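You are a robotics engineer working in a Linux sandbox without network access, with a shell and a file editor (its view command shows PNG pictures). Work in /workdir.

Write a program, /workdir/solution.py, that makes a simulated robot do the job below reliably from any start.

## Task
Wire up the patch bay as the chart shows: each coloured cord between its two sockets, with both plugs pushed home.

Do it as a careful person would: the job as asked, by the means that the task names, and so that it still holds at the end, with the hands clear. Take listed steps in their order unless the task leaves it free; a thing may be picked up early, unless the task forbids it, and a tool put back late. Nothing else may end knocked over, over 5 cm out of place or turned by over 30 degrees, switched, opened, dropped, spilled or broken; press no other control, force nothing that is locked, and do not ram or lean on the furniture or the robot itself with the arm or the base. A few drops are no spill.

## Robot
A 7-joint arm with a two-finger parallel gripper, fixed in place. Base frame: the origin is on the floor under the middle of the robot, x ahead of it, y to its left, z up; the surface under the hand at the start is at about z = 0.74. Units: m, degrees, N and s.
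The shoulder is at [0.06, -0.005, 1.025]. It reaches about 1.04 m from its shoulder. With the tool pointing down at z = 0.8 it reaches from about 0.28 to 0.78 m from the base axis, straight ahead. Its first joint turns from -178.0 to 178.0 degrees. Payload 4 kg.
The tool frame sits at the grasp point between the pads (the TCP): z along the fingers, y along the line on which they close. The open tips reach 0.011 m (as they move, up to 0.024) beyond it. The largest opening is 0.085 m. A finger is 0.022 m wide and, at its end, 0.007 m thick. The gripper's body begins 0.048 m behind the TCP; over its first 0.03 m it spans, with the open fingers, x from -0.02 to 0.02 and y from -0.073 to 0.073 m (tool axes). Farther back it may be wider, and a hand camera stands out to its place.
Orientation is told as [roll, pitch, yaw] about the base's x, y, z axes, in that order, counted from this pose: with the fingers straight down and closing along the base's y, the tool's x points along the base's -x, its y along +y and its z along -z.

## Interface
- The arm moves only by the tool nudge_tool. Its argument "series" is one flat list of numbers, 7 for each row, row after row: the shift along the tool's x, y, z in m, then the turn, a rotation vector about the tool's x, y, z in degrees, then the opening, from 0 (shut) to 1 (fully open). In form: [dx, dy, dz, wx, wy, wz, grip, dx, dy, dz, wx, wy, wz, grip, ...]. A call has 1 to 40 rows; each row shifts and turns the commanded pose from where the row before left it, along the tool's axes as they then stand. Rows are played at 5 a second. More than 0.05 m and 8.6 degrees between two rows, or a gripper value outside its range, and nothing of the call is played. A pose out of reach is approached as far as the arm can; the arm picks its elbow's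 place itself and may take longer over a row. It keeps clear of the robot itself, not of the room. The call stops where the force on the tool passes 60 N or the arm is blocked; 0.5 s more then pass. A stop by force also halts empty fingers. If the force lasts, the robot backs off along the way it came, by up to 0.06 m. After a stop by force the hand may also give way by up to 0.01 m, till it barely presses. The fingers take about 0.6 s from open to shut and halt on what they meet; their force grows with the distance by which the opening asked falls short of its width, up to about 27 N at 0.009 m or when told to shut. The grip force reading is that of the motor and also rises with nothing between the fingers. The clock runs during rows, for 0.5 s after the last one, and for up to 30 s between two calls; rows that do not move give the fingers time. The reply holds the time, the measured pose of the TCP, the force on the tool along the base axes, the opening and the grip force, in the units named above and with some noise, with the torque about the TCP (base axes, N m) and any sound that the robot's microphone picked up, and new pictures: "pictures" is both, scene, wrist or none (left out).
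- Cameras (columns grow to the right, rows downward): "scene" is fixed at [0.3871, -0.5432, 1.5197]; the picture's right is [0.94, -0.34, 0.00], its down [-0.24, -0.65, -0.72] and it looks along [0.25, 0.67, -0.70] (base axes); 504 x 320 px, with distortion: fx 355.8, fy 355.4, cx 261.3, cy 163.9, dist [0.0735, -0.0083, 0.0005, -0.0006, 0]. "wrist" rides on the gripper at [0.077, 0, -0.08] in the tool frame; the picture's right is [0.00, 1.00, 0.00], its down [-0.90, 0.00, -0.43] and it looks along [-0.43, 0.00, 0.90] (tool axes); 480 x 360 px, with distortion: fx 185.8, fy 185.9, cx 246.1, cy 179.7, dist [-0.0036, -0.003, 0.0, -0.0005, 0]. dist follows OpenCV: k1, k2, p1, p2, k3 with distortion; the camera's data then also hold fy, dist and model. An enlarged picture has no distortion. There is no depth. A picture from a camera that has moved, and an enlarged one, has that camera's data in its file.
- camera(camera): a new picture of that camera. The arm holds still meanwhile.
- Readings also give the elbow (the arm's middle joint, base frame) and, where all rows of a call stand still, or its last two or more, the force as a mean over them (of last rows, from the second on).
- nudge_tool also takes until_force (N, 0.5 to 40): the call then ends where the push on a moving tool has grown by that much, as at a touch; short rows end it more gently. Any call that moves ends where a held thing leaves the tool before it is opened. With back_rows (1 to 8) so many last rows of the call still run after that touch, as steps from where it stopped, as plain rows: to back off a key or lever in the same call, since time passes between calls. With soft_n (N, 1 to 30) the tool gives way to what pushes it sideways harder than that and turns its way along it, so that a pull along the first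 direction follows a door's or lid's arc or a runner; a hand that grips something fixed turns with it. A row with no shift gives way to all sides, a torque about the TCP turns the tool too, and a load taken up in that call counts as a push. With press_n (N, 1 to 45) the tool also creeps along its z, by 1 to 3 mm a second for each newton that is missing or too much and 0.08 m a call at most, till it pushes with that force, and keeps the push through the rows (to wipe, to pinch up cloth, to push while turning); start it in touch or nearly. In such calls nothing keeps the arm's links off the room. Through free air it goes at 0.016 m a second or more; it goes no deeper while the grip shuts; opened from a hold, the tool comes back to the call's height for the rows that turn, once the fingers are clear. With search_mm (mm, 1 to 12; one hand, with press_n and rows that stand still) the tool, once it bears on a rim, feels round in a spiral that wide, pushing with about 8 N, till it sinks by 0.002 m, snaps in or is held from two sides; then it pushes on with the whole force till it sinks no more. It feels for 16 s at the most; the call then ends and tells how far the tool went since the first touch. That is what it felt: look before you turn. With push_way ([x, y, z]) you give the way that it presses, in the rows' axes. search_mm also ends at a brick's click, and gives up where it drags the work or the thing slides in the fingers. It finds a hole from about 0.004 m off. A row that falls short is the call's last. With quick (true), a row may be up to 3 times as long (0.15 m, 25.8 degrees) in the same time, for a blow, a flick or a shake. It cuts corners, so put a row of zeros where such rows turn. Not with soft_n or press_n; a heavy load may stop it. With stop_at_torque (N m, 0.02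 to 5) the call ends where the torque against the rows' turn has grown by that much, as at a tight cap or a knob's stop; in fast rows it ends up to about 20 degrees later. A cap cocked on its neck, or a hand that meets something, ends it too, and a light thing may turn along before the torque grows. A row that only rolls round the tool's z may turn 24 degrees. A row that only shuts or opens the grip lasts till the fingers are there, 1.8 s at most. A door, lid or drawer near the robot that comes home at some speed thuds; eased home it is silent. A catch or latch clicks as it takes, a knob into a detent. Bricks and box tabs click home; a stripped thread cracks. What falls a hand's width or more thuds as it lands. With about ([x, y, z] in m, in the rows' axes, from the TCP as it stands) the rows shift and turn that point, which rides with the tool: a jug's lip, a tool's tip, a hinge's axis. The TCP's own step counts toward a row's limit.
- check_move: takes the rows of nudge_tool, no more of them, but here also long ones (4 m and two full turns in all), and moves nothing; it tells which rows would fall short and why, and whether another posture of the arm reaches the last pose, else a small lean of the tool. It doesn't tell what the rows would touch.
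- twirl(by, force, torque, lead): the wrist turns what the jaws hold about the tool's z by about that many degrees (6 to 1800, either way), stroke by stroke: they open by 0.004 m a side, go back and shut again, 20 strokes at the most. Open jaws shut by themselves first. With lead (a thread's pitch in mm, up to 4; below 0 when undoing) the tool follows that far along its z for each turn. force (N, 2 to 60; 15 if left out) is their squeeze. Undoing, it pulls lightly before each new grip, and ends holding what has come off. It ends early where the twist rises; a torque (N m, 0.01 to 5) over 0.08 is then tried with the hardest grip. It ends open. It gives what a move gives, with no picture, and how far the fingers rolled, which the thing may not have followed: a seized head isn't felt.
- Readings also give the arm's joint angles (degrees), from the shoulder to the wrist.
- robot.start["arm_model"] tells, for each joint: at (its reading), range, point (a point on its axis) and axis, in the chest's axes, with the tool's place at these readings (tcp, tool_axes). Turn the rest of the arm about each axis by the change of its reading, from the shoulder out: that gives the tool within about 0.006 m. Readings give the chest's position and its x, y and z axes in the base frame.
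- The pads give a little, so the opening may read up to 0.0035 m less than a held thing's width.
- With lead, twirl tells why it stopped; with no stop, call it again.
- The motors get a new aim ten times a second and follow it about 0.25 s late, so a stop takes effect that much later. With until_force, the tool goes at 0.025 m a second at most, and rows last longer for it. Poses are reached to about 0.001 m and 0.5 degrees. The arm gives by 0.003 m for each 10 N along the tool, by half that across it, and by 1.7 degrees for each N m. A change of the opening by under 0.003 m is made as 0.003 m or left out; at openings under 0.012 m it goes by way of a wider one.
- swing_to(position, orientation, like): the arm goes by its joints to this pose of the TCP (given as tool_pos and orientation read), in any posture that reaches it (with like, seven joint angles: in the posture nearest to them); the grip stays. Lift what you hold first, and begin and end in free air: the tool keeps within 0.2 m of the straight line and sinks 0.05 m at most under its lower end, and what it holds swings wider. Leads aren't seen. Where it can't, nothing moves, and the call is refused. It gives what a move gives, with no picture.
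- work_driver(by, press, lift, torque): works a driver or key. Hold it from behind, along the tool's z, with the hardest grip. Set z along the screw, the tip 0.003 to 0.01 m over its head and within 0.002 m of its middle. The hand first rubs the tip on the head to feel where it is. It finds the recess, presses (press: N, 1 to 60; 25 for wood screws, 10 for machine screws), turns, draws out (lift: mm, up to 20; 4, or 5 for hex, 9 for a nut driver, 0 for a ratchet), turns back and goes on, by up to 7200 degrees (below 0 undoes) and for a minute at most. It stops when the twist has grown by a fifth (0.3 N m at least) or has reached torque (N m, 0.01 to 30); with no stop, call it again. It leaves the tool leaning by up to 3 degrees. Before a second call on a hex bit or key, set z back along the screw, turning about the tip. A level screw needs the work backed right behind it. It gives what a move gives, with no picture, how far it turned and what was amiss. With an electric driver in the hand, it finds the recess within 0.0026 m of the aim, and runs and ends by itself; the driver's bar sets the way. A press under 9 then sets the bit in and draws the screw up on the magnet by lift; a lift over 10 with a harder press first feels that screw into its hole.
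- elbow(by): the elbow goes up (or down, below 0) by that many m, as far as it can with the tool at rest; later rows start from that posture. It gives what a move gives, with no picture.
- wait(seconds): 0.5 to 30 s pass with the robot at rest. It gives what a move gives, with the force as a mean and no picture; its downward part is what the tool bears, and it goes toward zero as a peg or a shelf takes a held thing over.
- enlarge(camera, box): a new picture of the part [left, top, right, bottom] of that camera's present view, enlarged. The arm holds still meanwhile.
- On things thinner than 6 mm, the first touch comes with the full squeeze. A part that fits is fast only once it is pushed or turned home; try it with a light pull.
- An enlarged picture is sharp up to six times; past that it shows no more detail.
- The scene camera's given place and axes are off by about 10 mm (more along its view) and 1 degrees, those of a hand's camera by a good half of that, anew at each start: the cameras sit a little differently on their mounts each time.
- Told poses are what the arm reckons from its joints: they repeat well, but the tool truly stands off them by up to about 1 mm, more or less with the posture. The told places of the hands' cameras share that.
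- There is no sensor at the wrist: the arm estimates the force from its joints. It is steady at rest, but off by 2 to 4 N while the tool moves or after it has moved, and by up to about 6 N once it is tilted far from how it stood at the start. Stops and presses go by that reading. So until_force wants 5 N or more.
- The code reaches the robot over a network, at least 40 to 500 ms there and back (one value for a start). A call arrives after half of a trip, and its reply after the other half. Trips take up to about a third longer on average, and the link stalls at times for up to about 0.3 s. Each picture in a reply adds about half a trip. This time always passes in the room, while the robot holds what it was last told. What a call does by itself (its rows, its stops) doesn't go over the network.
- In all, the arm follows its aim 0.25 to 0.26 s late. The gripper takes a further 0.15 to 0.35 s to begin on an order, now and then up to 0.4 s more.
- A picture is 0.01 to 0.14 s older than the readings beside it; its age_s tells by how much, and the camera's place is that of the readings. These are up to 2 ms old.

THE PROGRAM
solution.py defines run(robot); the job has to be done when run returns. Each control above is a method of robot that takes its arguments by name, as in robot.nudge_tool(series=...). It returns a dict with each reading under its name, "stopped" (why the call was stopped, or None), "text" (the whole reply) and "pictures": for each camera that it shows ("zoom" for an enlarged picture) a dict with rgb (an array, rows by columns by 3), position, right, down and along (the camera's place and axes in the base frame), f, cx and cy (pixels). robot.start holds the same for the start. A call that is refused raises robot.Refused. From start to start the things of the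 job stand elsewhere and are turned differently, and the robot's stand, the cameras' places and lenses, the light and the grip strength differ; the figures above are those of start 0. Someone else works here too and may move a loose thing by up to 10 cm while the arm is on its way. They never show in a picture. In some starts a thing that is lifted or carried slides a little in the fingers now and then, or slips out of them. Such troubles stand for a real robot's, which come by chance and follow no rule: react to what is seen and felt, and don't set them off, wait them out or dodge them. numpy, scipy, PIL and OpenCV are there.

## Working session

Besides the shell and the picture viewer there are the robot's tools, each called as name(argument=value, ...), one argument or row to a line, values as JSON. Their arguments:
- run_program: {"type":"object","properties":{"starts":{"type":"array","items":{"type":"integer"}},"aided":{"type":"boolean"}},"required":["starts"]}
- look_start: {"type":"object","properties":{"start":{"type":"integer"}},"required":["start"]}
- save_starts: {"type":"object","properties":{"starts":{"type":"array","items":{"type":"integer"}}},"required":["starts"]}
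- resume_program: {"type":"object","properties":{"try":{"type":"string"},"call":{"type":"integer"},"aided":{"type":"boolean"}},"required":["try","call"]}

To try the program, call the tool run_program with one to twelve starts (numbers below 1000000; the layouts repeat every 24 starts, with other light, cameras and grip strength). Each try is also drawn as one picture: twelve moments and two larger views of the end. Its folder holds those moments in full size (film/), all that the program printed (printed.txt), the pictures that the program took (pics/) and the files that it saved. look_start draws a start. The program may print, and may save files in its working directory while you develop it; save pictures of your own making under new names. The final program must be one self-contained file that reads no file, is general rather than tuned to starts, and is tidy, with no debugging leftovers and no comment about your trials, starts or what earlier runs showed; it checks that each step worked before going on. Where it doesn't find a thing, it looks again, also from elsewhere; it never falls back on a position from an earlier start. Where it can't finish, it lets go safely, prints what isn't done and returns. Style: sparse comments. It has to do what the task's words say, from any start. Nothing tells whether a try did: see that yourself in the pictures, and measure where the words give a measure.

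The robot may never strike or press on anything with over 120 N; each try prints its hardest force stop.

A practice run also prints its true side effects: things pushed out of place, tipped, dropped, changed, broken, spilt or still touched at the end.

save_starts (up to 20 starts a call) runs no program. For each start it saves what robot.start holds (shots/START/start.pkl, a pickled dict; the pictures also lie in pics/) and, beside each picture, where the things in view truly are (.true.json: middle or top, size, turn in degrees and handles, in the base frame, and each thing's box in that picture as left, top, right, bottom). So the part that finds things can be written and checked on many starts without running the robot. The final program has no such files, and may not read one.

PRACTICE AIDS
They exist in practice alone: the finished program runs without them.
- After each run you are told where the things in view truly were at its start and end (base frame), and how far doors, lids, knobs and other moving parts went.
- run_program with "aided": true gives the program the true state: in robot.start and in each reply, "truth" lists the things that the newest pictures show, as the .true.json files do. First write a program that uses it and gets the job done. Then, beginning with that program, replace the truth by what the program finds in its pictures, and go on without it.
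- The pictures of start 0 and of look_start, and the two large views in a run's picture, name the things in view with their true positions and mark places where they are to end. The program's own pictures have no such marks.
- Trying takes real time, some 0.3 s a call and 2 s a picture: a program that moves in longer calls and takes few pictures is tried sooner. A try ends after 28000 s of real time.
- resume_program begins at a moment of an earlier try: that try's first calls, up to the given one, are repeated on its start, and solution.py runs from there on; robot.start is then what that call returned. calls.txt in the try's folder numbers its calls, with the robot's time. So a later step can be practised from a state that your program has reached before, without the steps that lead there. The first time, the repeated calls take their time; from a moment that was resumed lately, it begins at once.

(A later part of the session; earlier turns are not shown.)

View /workdir/v/a.png

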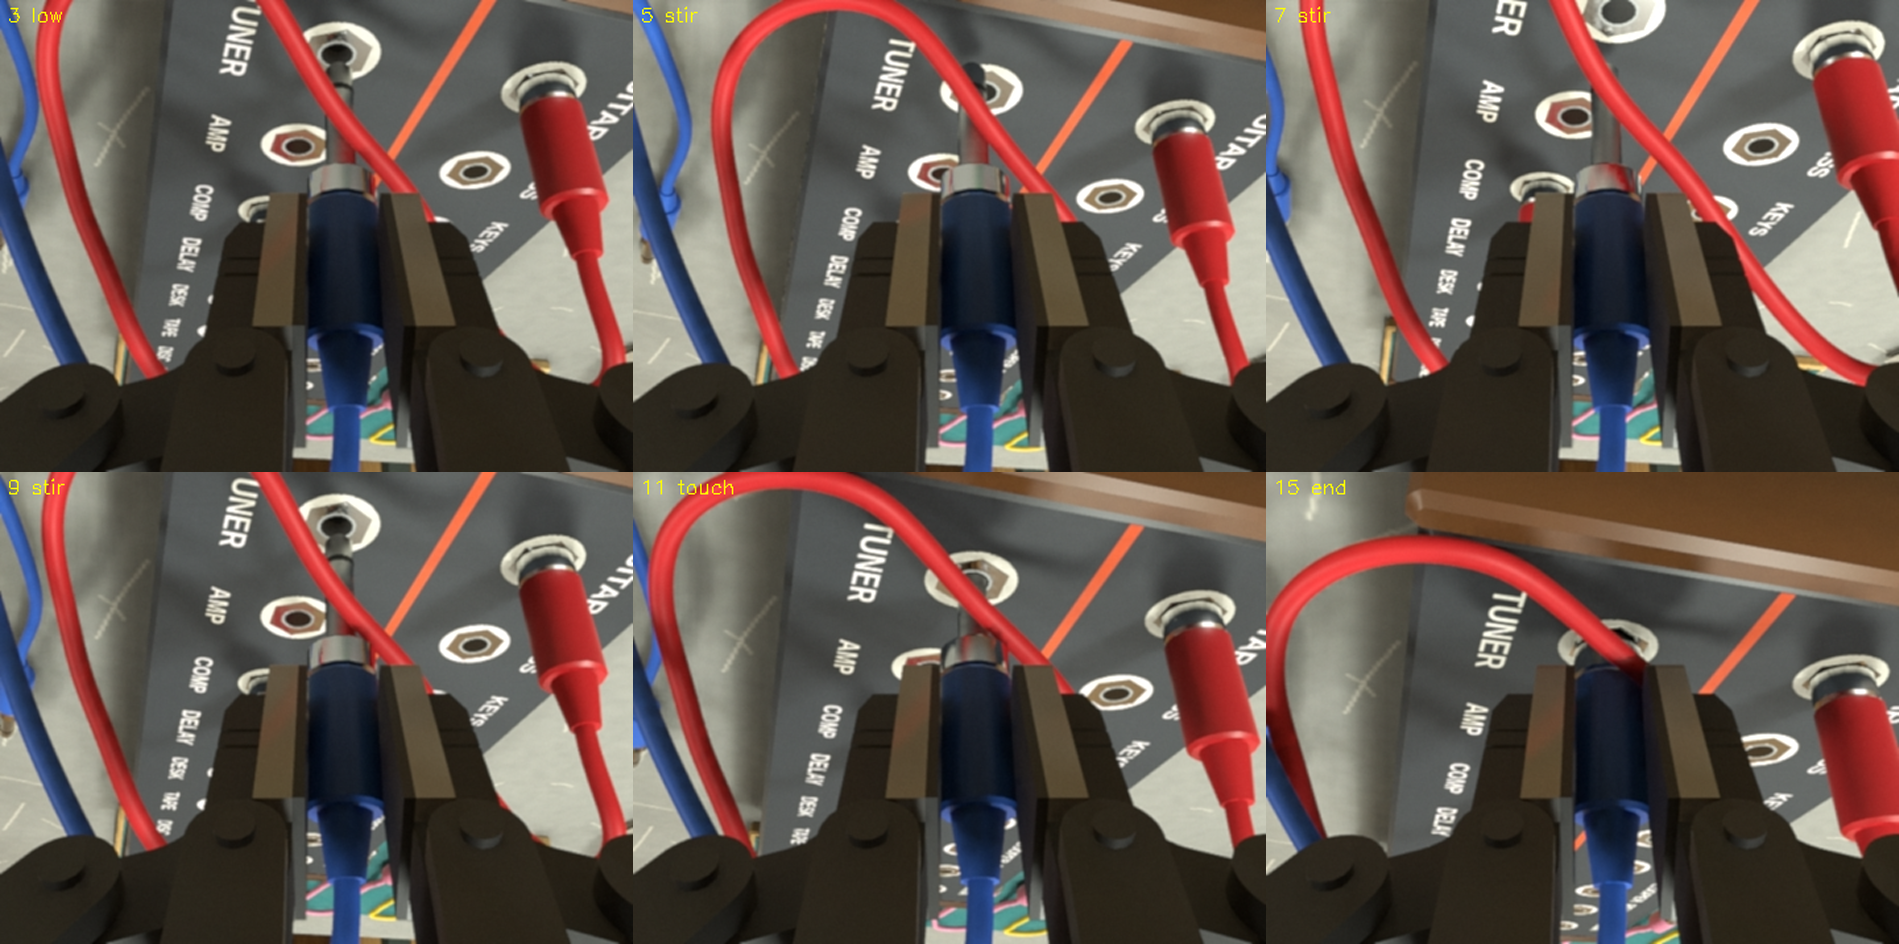

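```bash
cd /workdir; cat build.sh; wc -l src/*.py; cat src/a_core.py src/dev.py
```

```text
#!/bin/sh
cd /workdir && cat src/a_core.py src/b_bay.py src/c_sight.py src/c2_held.py src/d_plan.py src/dev.py src/e_job.py > solution.py && python3 -m py_compile solution.py && rm -rf __pycache__
  404 src/a_core.py
  156 src/b_bay.py
   50 src/c2_held.py
  237 src/c_sight.py
  314 src/d_plan.py
   63 src/dev.py
   31 src/e1.py
   81 src/e2.py
  507 src/e_job.py
   62 src/x_base.py
   19 src/x_hook.py
   30 src/x_push.py
   20 src/x_wing.py
 1974 total
"""Wire up a patch bay as its chart shows, cord by cord."""
from collections import namedtuple
from functools import partial
from itertools import islice, product

import cv2
import numpy as np
from scipy.ndimage import map_coordinates
from scipy.optimize import least_squares, linear_sum_assignment
from scipy.spatial.transform import Rotation

EX, EY, UP = np.eye(3)
DOWN = np.diag([-1.0, 1.0, -1.0])

# Sizes of the parts, in metres.
PITCH, ROW_GAP = 0.038, 0.052
BAY_HALF = np.array([0.059, 0.160])
BAY_HEIGHT, NUT_HEIGHT = 0.045, 0.002
MAT_HEIGHT = 0.009
BARREL, SHAFT = 0.0073, 0.0032
TO_TIP, TO_COLLAR, BARREL_END, TO_CORD = 0.0495, 0.0195, 0.0135, -0.0245
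PAD_END, PAD_START, PAD_HALF = 0.0237, -0.014, 0.011
FULL_OPEN = 0.0853
CAMERA_AT = np.array([0.077, 0.0, -0.08])
TABLE = 0.74
CLEAR, HIGH = TABLE + 0.24, TABLE + 0.27


class Trouble(Exception):
    pass


# ---------------------------------------------------------------- geometry

def norm(v):
    return float(np.linalg.norm(v))


def unit(v):
    v = np.asarray(v, float)
    return v / np.maximum(np.linalg.norm(v, axis=-1, keepdims=True), 1e-12)


def flat(v):
    return np.array([v[0], v[1], 0.0])


def heading(deg):
    return np.array([np.cos(np.radians(deg)), np.sin(np.radians(deg)), 0.0])


def bearing(v):
    return float(np.degrees(np.arctan2(v[1], v[0])))


def wrap(deg):
    return (deg + 180.0) % 360.0 - 180.0


def angle(a, b):
    return float(np.degrees(np.arccos(np.clip(unit(a) @ unit(b), -1, 1))))


def exp_rot(vec):
    return cv2.Rodrigues(np.asarray(vec, float))[0]


def log_rot(R):
    return Rotation.from_matrix(R).as_rotvec()


def turn(axis, deg):
    return exp_rot(unit(axis) * np.radians(deg))


def from_rpy(rpy):
    return Rotation.from_euler('xyz', rpy, degrees=True).as_matrix() @ DOWN


def to_rpy(R):
    return Rotation.from_matrix(R @ DOWN).as_euler('xyz', degrees=True)


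def floats(v):
    return [float(x) for x in v]


def blend(R0, R1, yaw, share):
    """Part of the way from one orientation to another, turning by `yaw` about the vertical."""
    return turn(UP, yaw * share) @ exp_rot(share * log_rot(turn(UP, -yaw) @ R1 @ R0.T)) @ R0


def strain(room):
    return 0.1 * max(0.0, 14 - room)


# ---------------------------------------------------------------- arm, camera and hand

Way = namedtuple('Way', 'cost swing poses end')


class Arm:
    """Model of the arm: which poses it reaches, and how it follows a path."""

    def __init__(self, start):
        model = start['arm_model']
        chest = np.array(start['chest position'])
        self.at = np.radians(model['at'])
        self.limit = np.radians(model['range'])
        self.axes = unit(model['axis'])
        self.points = np.array(model['point']) + chest
        self.tcp = np.array(model['tcp']) + chest
        self.tool = Rotation.from_matrix(np.array(model['tool_axes']).T).as_matrix()
        tcp, self.upright, _, points = self.forward(np.zeros(7))
        self.shoulder = points[1]
        self.upper, self.fore, self.last = np.diff([*points[[1, 3, 5], 2], tcp[2]])

    def forward(self, q):
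        R, t, axes, points = np.eye(3), np.zeros(3), np.empty((7, 3)), np.empty((7, 3))
        for i in range(7):
            axes[i], points[i] = R @ self.axes[i], R @ self.points[i] + t
            R = R @ exp_rot(self.axes[i] * (q[i] - self.at[i]))
            t = points[i] - R @ self.points[i]
        return R @ self.tcp + t, R @ self.tool, axes, points

    def postures(self, p, R):
        """Near solutions for n poses: joints (n, m, 7) and their room in degrees (n, m)."""
        p, R = np.reshape(p, (-1, 1, 3)), np.reshape(R, (-1, 1, 3, 3))
        swivel = np.radians(np.arange(-60, 61, 15))[None, :, None]
        span = p - self.last * R[..., 2] - self.shoulder
        d = np.linalg.norm(span, axis=-1, keepdims=True)
        e = span / d
        side = unit(np.cross(UP, e))
        lift = np.arccos(np.clip((d * d + self.upper ** 2 - self.fore ** 2) / (2 * d * self.upper), -1, 1))
        u = e * np.cos(lift) + np.sin(lift) * (np.cos(swivel) * np.cross(e, side) + np.sin(swivel) * side)
        f = unit(span - self.upper * u)
        q1, q2 = np.arctan2(u[..., 1], u[..., 0]), np.arccos(u[..., 2])
        y2 = unit(np.cross(UP, u))
        x2 = np.cross(y2, u)
        q3 = -np.arctan2((f * y2).sum(-1), (f * x2).sum(-1) + 1e-9)
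        q4 = np.arccos(np.clip((f * u).sum(-1), -1, 1))
        y4 = np.sin(q3)[..., None] * x2 + np.cos(q3)[..., None] * y2
        W = np.stack([np.cross(y4, f), y4, f], -2) @ R @ self.upright.T
        q6 = np.arccos(np.clip(W[..., 2, 2], -1, 1))
        sets = [np.stack([q1, q2, q3, q4, -np.arctan2(s * W[..., 1, 2], s * W[..., 0, 2]), s * q6,
                          -np.arctan2(s * W[..., 2, 1], -s * W[..., 2, 0])], -1) for s in (1, -1)]
        q = np.concatenate(sets, 1)
        return q, self.room(q)

    def room(self, q):
        gap = np.degrees(np.minimum(q - self.limit[:, 0], self.limit[:, 1] - q))
        gap[..., 3] = np.minimum(gap[..., 3], (np.degrees(q[..., 3]) - 12) * 0.6)
        gap[..., 1] = np.minimum(gap[..., 1], 98 - np.abs(np.degrees(q[..., 1])))
        return gap.min(-1)

    def follow(self, q, path):
        """Joints at the end of a path of poses, and the least room on the way."""
        least = 90.0
        p0, R0 = self.forward(q)[:2]
        for p1, R1 in path:
            spin = log_rot(R1 @ R0.T)
            n = int(max(1, norm(p1 - p0) / 0.03, norm(spin) / 0.1))
            for k in [*range(1, n + 1), n]:
                q, agility = self.step(q, p0 + (p1 - p0) * k / n, exp_rot(spin * k / n) @ R0)
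                least = min(least, float(self.room(q)), 100 * agility - 7)
                if least < -3:
                    return q, -90.0
            p0, R0 = p1, R1
        return q, least if norm(self.forward(q)[0] - p0) < 0.004 else -90.0

    def step(self, q, p, R):
        """The least joint motion towards a pose, and how far the posture is from a singular one."""
        here, tool, axes, points = self.forward(q)
        miss = np.r_[3 * (p - here - self.last * (R[:, 2] - tool[:, 2])), cv2.Rodrigues(R @ tool.T)[0].ravel()]
        J = np.vstack([3 * np.cross(axes, here - self.last * tool[:, 2] - points).T, axes.T])
        gains, modes = np.linalg.eigh(J @ J.T)
        return q + J.T @ (modes @ (miss @ modes / (gains + 1e-4))), np.sqrt(max(gains[0], 0))

    def settle(self, q, p, R):
        for _ in range(4):
            q = self.step(q, p, R)[0]
        return q

    def comfortable(self, p, R):
        """The pose, shifted level until the wrist is neither too far from the shoulder nor too near."""
        span = p - self.last * R[:, 2] - self.shoulder
        out = norm(span[:2])
        least, most = np.sqrt(np.maximum(np.array([0.33, 0.69]) ** 2 - span[2] ** 2, 0))
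        return p + flat(span) / out * (np.clip(out, max(least, 0.22), most) - out), R

    def ways_from(self, q, path):
        """Ways along a path whose first pose is high up, without leaving the present posture."""
        p0, R0 = self.forward(q)[:2]
        p1, R1 = path[0]
        lead = [self.comfortable(np.array([*p0[:2], HIGH]), R0)] if p0[2] < HIGH - 0.02 else []
        p0 = lead[-1][0] if lead else p0
        x, y, z, w = Rotation.from_matrix(R1 @ R0.T).as_quat()
        short = wrap(2 * np.degrees(np.arctan2(z, w)))
        for yaw in (short, short - np.copysign(360, short)):
            n = int(abs(yaw) / 40) + 2
            poses = lead + [self.comfortable(p0 + (p1 - p0) * k / n, blend(R0, R1, yaw, k / n)) for k in range(1, n)]
            end, room = self.follow(q, poses + path) if abs(yaw) < 290 else (q, -90)
            if room > 3:
                yield Way(abs(yaw) / 300 + strain(room), None, poses + path, end)

    def fresh_ways(self, path, free_air):
        """Ways along a path that begin with a swing in free air, in postures that suit its end."""
        poses = [self.comfortable(free_air, path[0][1])] + path
        qs, rooms = self.postures(*path[-1])
        merit = np.minimum(rooms[0], 25) - 5 * np.abs(qs[0, :, 2])
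        for k in np.argsort(-merit)[:5]:
            if rooms[0, k] > 3:
                end = self.settle(qs[0, k], *path[-1])
                first, room = self.follow(end, poses[::-1])
                if room > 3:
                    yield Way(1.2 + strain(room) + 0.2 * abs(end[2]) + 0.4 * (end[5] < 0), first, poses, end)


class View:
    """A picture with its camera; `mount` corrects the told place and axes."""

    def __init__(self, picture, mount=np.zeros(6)):
        self.rgb = np.ascontiguousarray(picture['rgb'])
        self.height, self.width = self.rgb.shape[:2]
        self.f = np.array([picture['f'], picture.get('fy', picture['f'])])
        self.c = np.array([picture['cx'], picture['cy']])
        self.dist = np.array(picture.get('dist', np.zeros(5)), float)
        axes = np.column_stack([picture['right'], picture['down'], picture['along']])
        self.told = np.array(picture['position'], float), Rotation.from_matrix(axes).as_matrix()
        self.correct(mount)

    def correct(self, mount):
        self.origin = self.told[0] + self.told[1] @ mount[:3]
        self.axes = self.told[1] @ exp_rot(mount[3:])

    def depth(self, points):
        return (points - self.origin) @ self.axes[:, 2]

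    def bend(self, xy):
        k1, k2, p1, p2, k3 = self.dist
        x, y = xy[..., 0], xy[..., 1]
        r2 = np.minimum(x * x + y * y, 4.0)
        gain = 1 + r2 * (k1 + r2 * (k2 + r2 * k3))
        return np.stack([x * gain + 2 * p1 * x * y + p2 * (r2 + 2 * x * x),
                         y * gain + p1 * (r2 + 2 * y * y) + 2 * p2 * x * y], -1)

    def project(self, points):
        q = (points - self.origin) @ self.axes
        xy = q[..., :2] / np.maximum(q[..., 2:], 1e-3)
        return (self.bend(xy) if self.dist.any() else xy) * self.f + self.c

    def rays(self, uv):
        seen = xy = (np.asarray(uv, float) - self.c) / self.f
        for _ in range(4):
            xy = xy + seen - self.bend(xy)
        return unit(np.concatenate([xy, np.ones_like(xy[..., :1])], -1) @ self.axes.T)

    def on_level(self, uv, z):
        d = self.rays(uv)
        return self.origin + d * ((z - self.origin[2]) / np.minimum(d[..., 2:], -1e-3))

    def shows(self, uv, margin=0):
        return ((uv >= margin) & (uv <= [self.width - 1 - margin, self.height - 1 - margin])).all(-1)

    def sample(self, image, uv):
        at = [uv[..., 1], uv[..., 0]]
        if image.ndim == 2:
            return map_coordinates(image, at, order=1, mode='nearest')
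        return np.stack([map_coordinates(image[..., k], at, order=1, mode='nearest')
                         for k in range(image.shape[2])], -1)


class Hand:
    """Moves the tool along poses given in the base frame, and takes pictures."""

    def __init__(self, robot):
        self.robot = robot
        self.arm = Arm(robot.start)
        self.mount = np.zeros(6)
        self.lens = robot.start['pictures']['wrist']
        self.opening = FULL_OPEN
        self.heard = ''
        self.take(robot.start, True)

    def take(self, reply, reset=False):
        self.p, self.R = np.array(reply['tool_pos']), from_rpy(reply['orientation'])
        self.q = np.radians(reply['joint angles'])
        self.width, self.force = reply['gripper_width'], np.array(reply['wrist_force'])
        self.stopped = bool(reply['stopped'])
        self.heard += str(reply.get('heard', ''))
        if reset or self.stopped or not self.near(*self.aim, 0.006, 3):
            self.sync()

    def sync(self):
        """Count the next move from where the tool really is."""
        self.aim = self.p, self.R

    def near(self, p, R, shift=0.004, deg=2.5):
        return norm(self.p - p) < shift and np.degrees(norm(log_rot(self.R.T @ R))) < deg

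    def play(self, rows, **options):
        grip = float(np.clip(self.opening / FULL_OPEN, 0, 1))
        series = [x for row in rows for x in (*floats(row), grip)]
        self.take(self.robot.nudge_tool(series=series, pictures='none', **options), 'press_n' in options)

    def steps(self, path, speed, spin=42.0):
        """A path from the present aim, cut into the poses of single rows."""
        poses, (p0, R0) = [], self.aim
        for p1, R1 in path:
            vec = log_rot(R0.T @ R1)
            n = int(np.ceil(max(norm(p1 - p0) * 5 / speed, np.degrees(norm(vec)) * 5 / spin) - 1e-3))
            poses += [(p0 + (p1 - p0) * k / n, R0 @ exp_rot(vec * k / n)) for k in range(1, n + 1)]
            p0, R0 = p1, R1
        return poses

    def move(self, path, speed=0.24, rest=0, **options):
        """Follow a list of poses; tells whether the last one was reached."""
        poses = self.steps(path, speed) + path[-1:] * rest
        for i in range(0, len(poses), 40):
            part = poses[i:i + 40]
            rows = [[*(p1 - p0) @ R0, *np.degrees(log_rot(R0.T @ R1))]
                    for (p0, R0), (p1, R1) in zip([self.aim] + part, part)]
            self.aim = part[-1]
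            self.play(rows, **options)
            if self.stopped or not self.near(*part[-1], 0.006, 3):
                return False
        return True

    def feel(self, path, force=7, speed=0.24):
        """Follow a list of poses slowly, and give up where something resists twice."""
        before, stuck = self.force, np.zeros(3)
        for _ in range(5):
            poses = self.steps(path, speed)
            if self.move(poses, speed, until_force=force):
                return True
            if not self.stopped or norm(self.p - stuck) < 0.008 or norm(self.force - before) > force + 3:
                break
            stuck = self.p
            passed = np.argmin([norm(p - self.p) + 0.1 * norm(log_rot(R.T @ self.R)) for p, R in poses])
            path = poses[passed + 1:] or poses[-1:]
        return False

    def press_down(self, force, rows, **options):
        self.play([np.zeros(6)] * rows, press_n=force, push_way=floats(-self.R[2]), **options)

    def grip(self, opening):
        self.opening = opening
        self.play([np.zeros(6)])

    def swing(self, p, R, q):
        try:
            reply = self.robot.swing_to(position=floats(p), orientation=floats(to_rpy(R)),
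                                        like=floats(np.degrees(q)))
        except self.robot.Refused:
            return False
        self.aim = p, R
        self.take(reply)
        return self.near(p, R)

    def swing_round(self, p, R, q):
        """Swing by way of a plain posture with the fingers down."""
        for roll in (q[6], self.q[6], 0):
            plain = np.r_[(self.q[0] + q[0]) / 4, np.radians([10, 0, 90, 0, 80]), roll]
            if self.swing(*self.arm.forward(plain)[:2], plain) and self.swing(p, R, q):
                return True
        return False

    def go(self, way, **options):
        if way.swing is not None:
            if self.p[2] < HIGH - 0.02:
                self.move([self.arm.comfortable(np.array([*self.p[:2], HIGH]), self.R)])
            self.move([self.arm.comfortable(way.poses[0][0], self.aim[1])])
            if not self.swing(*way.poses[0], way.swing) and not self.swing_round(*way.poses[0], way.swing):
                return False
        return self.move(way.poses, **options)

    def view(self):
        return View(self.robot.camera(camera='wrist')['pictures']['wrist'], self.mount)

    def blind_view(self, p=None, R=None):
        """The hand camera at a pose of the tool, without a picture."""
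        p, R = (self.p, self.R) if p is None else (p, R)
        start = self.robot.start
        p0, R0 = np.array(start['tool_pos']), from_rpy(start['orientation'])
        M = R @ R0.T
        moved = {key: M @ self.lens[key] for key in ('right', 'down', 'along')}
        return View({**self.lens, **moved, 'position': p + M @ (self.lens['position'] - p0)}, self.mount)

    def zoom(self, point, half):
        """An enlarged picture that shows `half` metres above and below a point."""
        eye = self.blind_view()
        size = np.array([eye.width, eye.height])
        h = np.clip(half * eye.f[0] / max(eye.depth(point), 0.05), eye.height / 12, eye.height / 2)
        reach = size * h / eye.height
        centre = np.clip(eye.project(point), reach, size - reach)
        box = [int(round(x)) for x in (*(centre - reach), *(centre + reach))]
        return View(self.robot.enlarge(camera='wrist', box=box)['pictures']['zoom'], self.mount)


def eye_pose(target, distance, R, off=0.0):
    """The TCP's place that puts `target` before the hand camera, `off` degrees above its axis."""
    tilt = np.radians(25.4 - off)
    return target - R @ (CAMERA_AT + distance * np.array([-np.sin(tilt), 0.0, np.cos(tilt)]))


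import pickle, time
LOG=open('log.txt','a') if __name__!='offline' else None
def dlog(*a):
    if LOG is None: return
    print(*a,file=LOG,flush=True)
def context(s):
    j=s.__dict__.get('job')
    if j is not None and hasattr(j,'grey'): return dict(mount=j.hand.mount,bay=(j.bay.centre,j.bay.yaw),grey=j.grey,seated=dict(j.planner.seated),chart=j.planner.chart,hints=dict(j.hints))
class Spy:
    def __init__(s, robot):
        s._r=robot; s.start=robot.start; s.Refused=robot.Refused; s.n=0; s.log=[]; s.t0=time.time(); s.last=robot.start; s.tag=''
    def __getattr__(s, name):
        if name in('job','reply'): raise AttributeError(name)
        fn=getattr(s._r,name)
        def call(**kw):
            t=time.time()
            try: r=fn(**kw)
            except s.Refused as e:
                dlog('   REFUSED',name,e); raise
            s.n+=1
            if 'tool_pos' in r and name not in('camera','enlarge'):
                s.last=r
                extra=[l for l in r['text'].split('\n') if l.split(':')[0] not in ('clock','tool_pos','orientation','wrist_force','moment','gripper_width','finger_force','joint angles','elbow','chest position','chest axes','mean force') and not l.startswith('joints allow')]
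                dlog('  #%d %s t=%.0f p=%s o=%s F=%s w=%.4f q=%s real %.0f/%.0f %s'%(s.n,name[:2],r['clock'],np.round(np.array(r['tool_pos'])*1000).astype(int).tolist(),np.round(r['orientation']).astype(int).tolist(),np.round(r['wrist_force']).astype(int).tolist(),r['gripper_width'],np.round(r['joint angles']).astype(int).tolist(),time.time()-t,time.time()-s.t0,' | '.join(extra).replace('the force on the tool changed by as much as was asked; the commanded pose now lies on the row\'s line, as far along as the tool got','TOUCH').replace('; the commanded pose is now the measured one','')[:260]))
            if r.get('pictures'):
                pickle.dump(dict(n=s.n,tag=s.tag,kw=kw,pictures=r['pictures'],truth=r.get('truth'),ctx=context(s),state={k:v for k,v in s.last.items() if k not in('pictures','truth','arm_model')}),open('c%04d.pkl'%s.n,'wb'))
                dlog('  #%d %s picture %s'%(s.n,name,s.tag))
            s.reply=r
            return r
        return call
def scene_zoom(robot,P,half):
    v=View(robot.start['pictures']['scene']); u=v.project(np.array(P,float)); h=half*v.f[0]/v.depth(np.array(P,float))
    box=[max(0,u[0]-h*1.575),max(0,u[1]-h),min(504,u[0]+h*1.575),min(320,u[1]+h)]
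    return robot.enlarge(camera='scene',box=[int(b) for b in box])

def true_plugs(truth,colour,like):
    out=[]
    for t in truth or []:
        if t['name']==colour+' jack plug':
            c=np.array(t['centre']); s,co=np.sin(np.radians(t['tilt'])),np.cos(np.radians(t['tilt']))
            ax=max((a*s*heading(t['yaw']+90)+b*co*UP for a in (1,-1) for b in (1,-1)),key=lambda v:v@like.axis)
            out.append(Plug(c-0.0135*ax,ax))
    return min(out,key=lambda q:norm(q.centre-like.centre)) if out else None
def show(plugs,bay):
    return ' '.join('%.2f%s%d/%d'%(p.score,(bay.local(p.centre)*1000+[0,0,45]).round().astype(int).tolist(),bearing(p.axis),np.degrees(np.arcsin(p.axis[2]))) for p in plugs)
def compare(plugs,robot,colour):
    out=''
    for p in plugs:
        t=true_plugs(robot.reply.get('truth'),colour,p)
        if t: out+=' err %s %.0f (true slope %.0f)'%(((p.centre-t.centre)*1000).round(1).tolist(),angle(p.axis,t.axis),np.degrees(np.arcsin(t.axis[2])))
    return out
def note(hand,held,colour):
    robot=hand.robot; w=held.in_room(hand.p,hand.R); t=true_plugs(robot.reply.get('truth'),colour,w)
    f='c%04d.pkl'%robot.n; d=pickle.load(open(f,'rb')); d['held']=(held.centre,held.axis); pickle.dump(d,open(f,'wb'))
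    if t:
        h=t.in_tool(hand.p,hand.R)
        dlog('  in hand: believed',(held.centre*1000).round(1),round(np.degrees(np.arctan2(held.axis[2],held.axis[0]))),'true',(h.centre*1000).round(1),round(np.degrees(np.arctan2(h.axis[2],h.axis[0]))),'tip err',((w.at(TO_TIP)-t.at(TO_TIP))*1000).round(1),'z',t.at(0.0135)[2].round(3))
def snap(hand,bay,tag):
    hand.robot.tag=tag; scene_zoom(hand.robot,bay.at(-0.06,0.0,0.05),0.2)
def state(j):
    dlog('STATE',j.hand.robot.n,repr(dict(mount=j.hand.mount.round(5).tolist(),bay=(j.bay.centre.round(5).tolist(),round(j.bay.yaw,3)),grey=j.grey.tolist(),seated=j.planner.seated,chart=[np.round(c,4).tolist() for c in j.planner.chart],hints={k:np.round(v,3).tolist() for k,v in j.hints.items()},touched=sorted(j.touched))))
NCORDS=8
```

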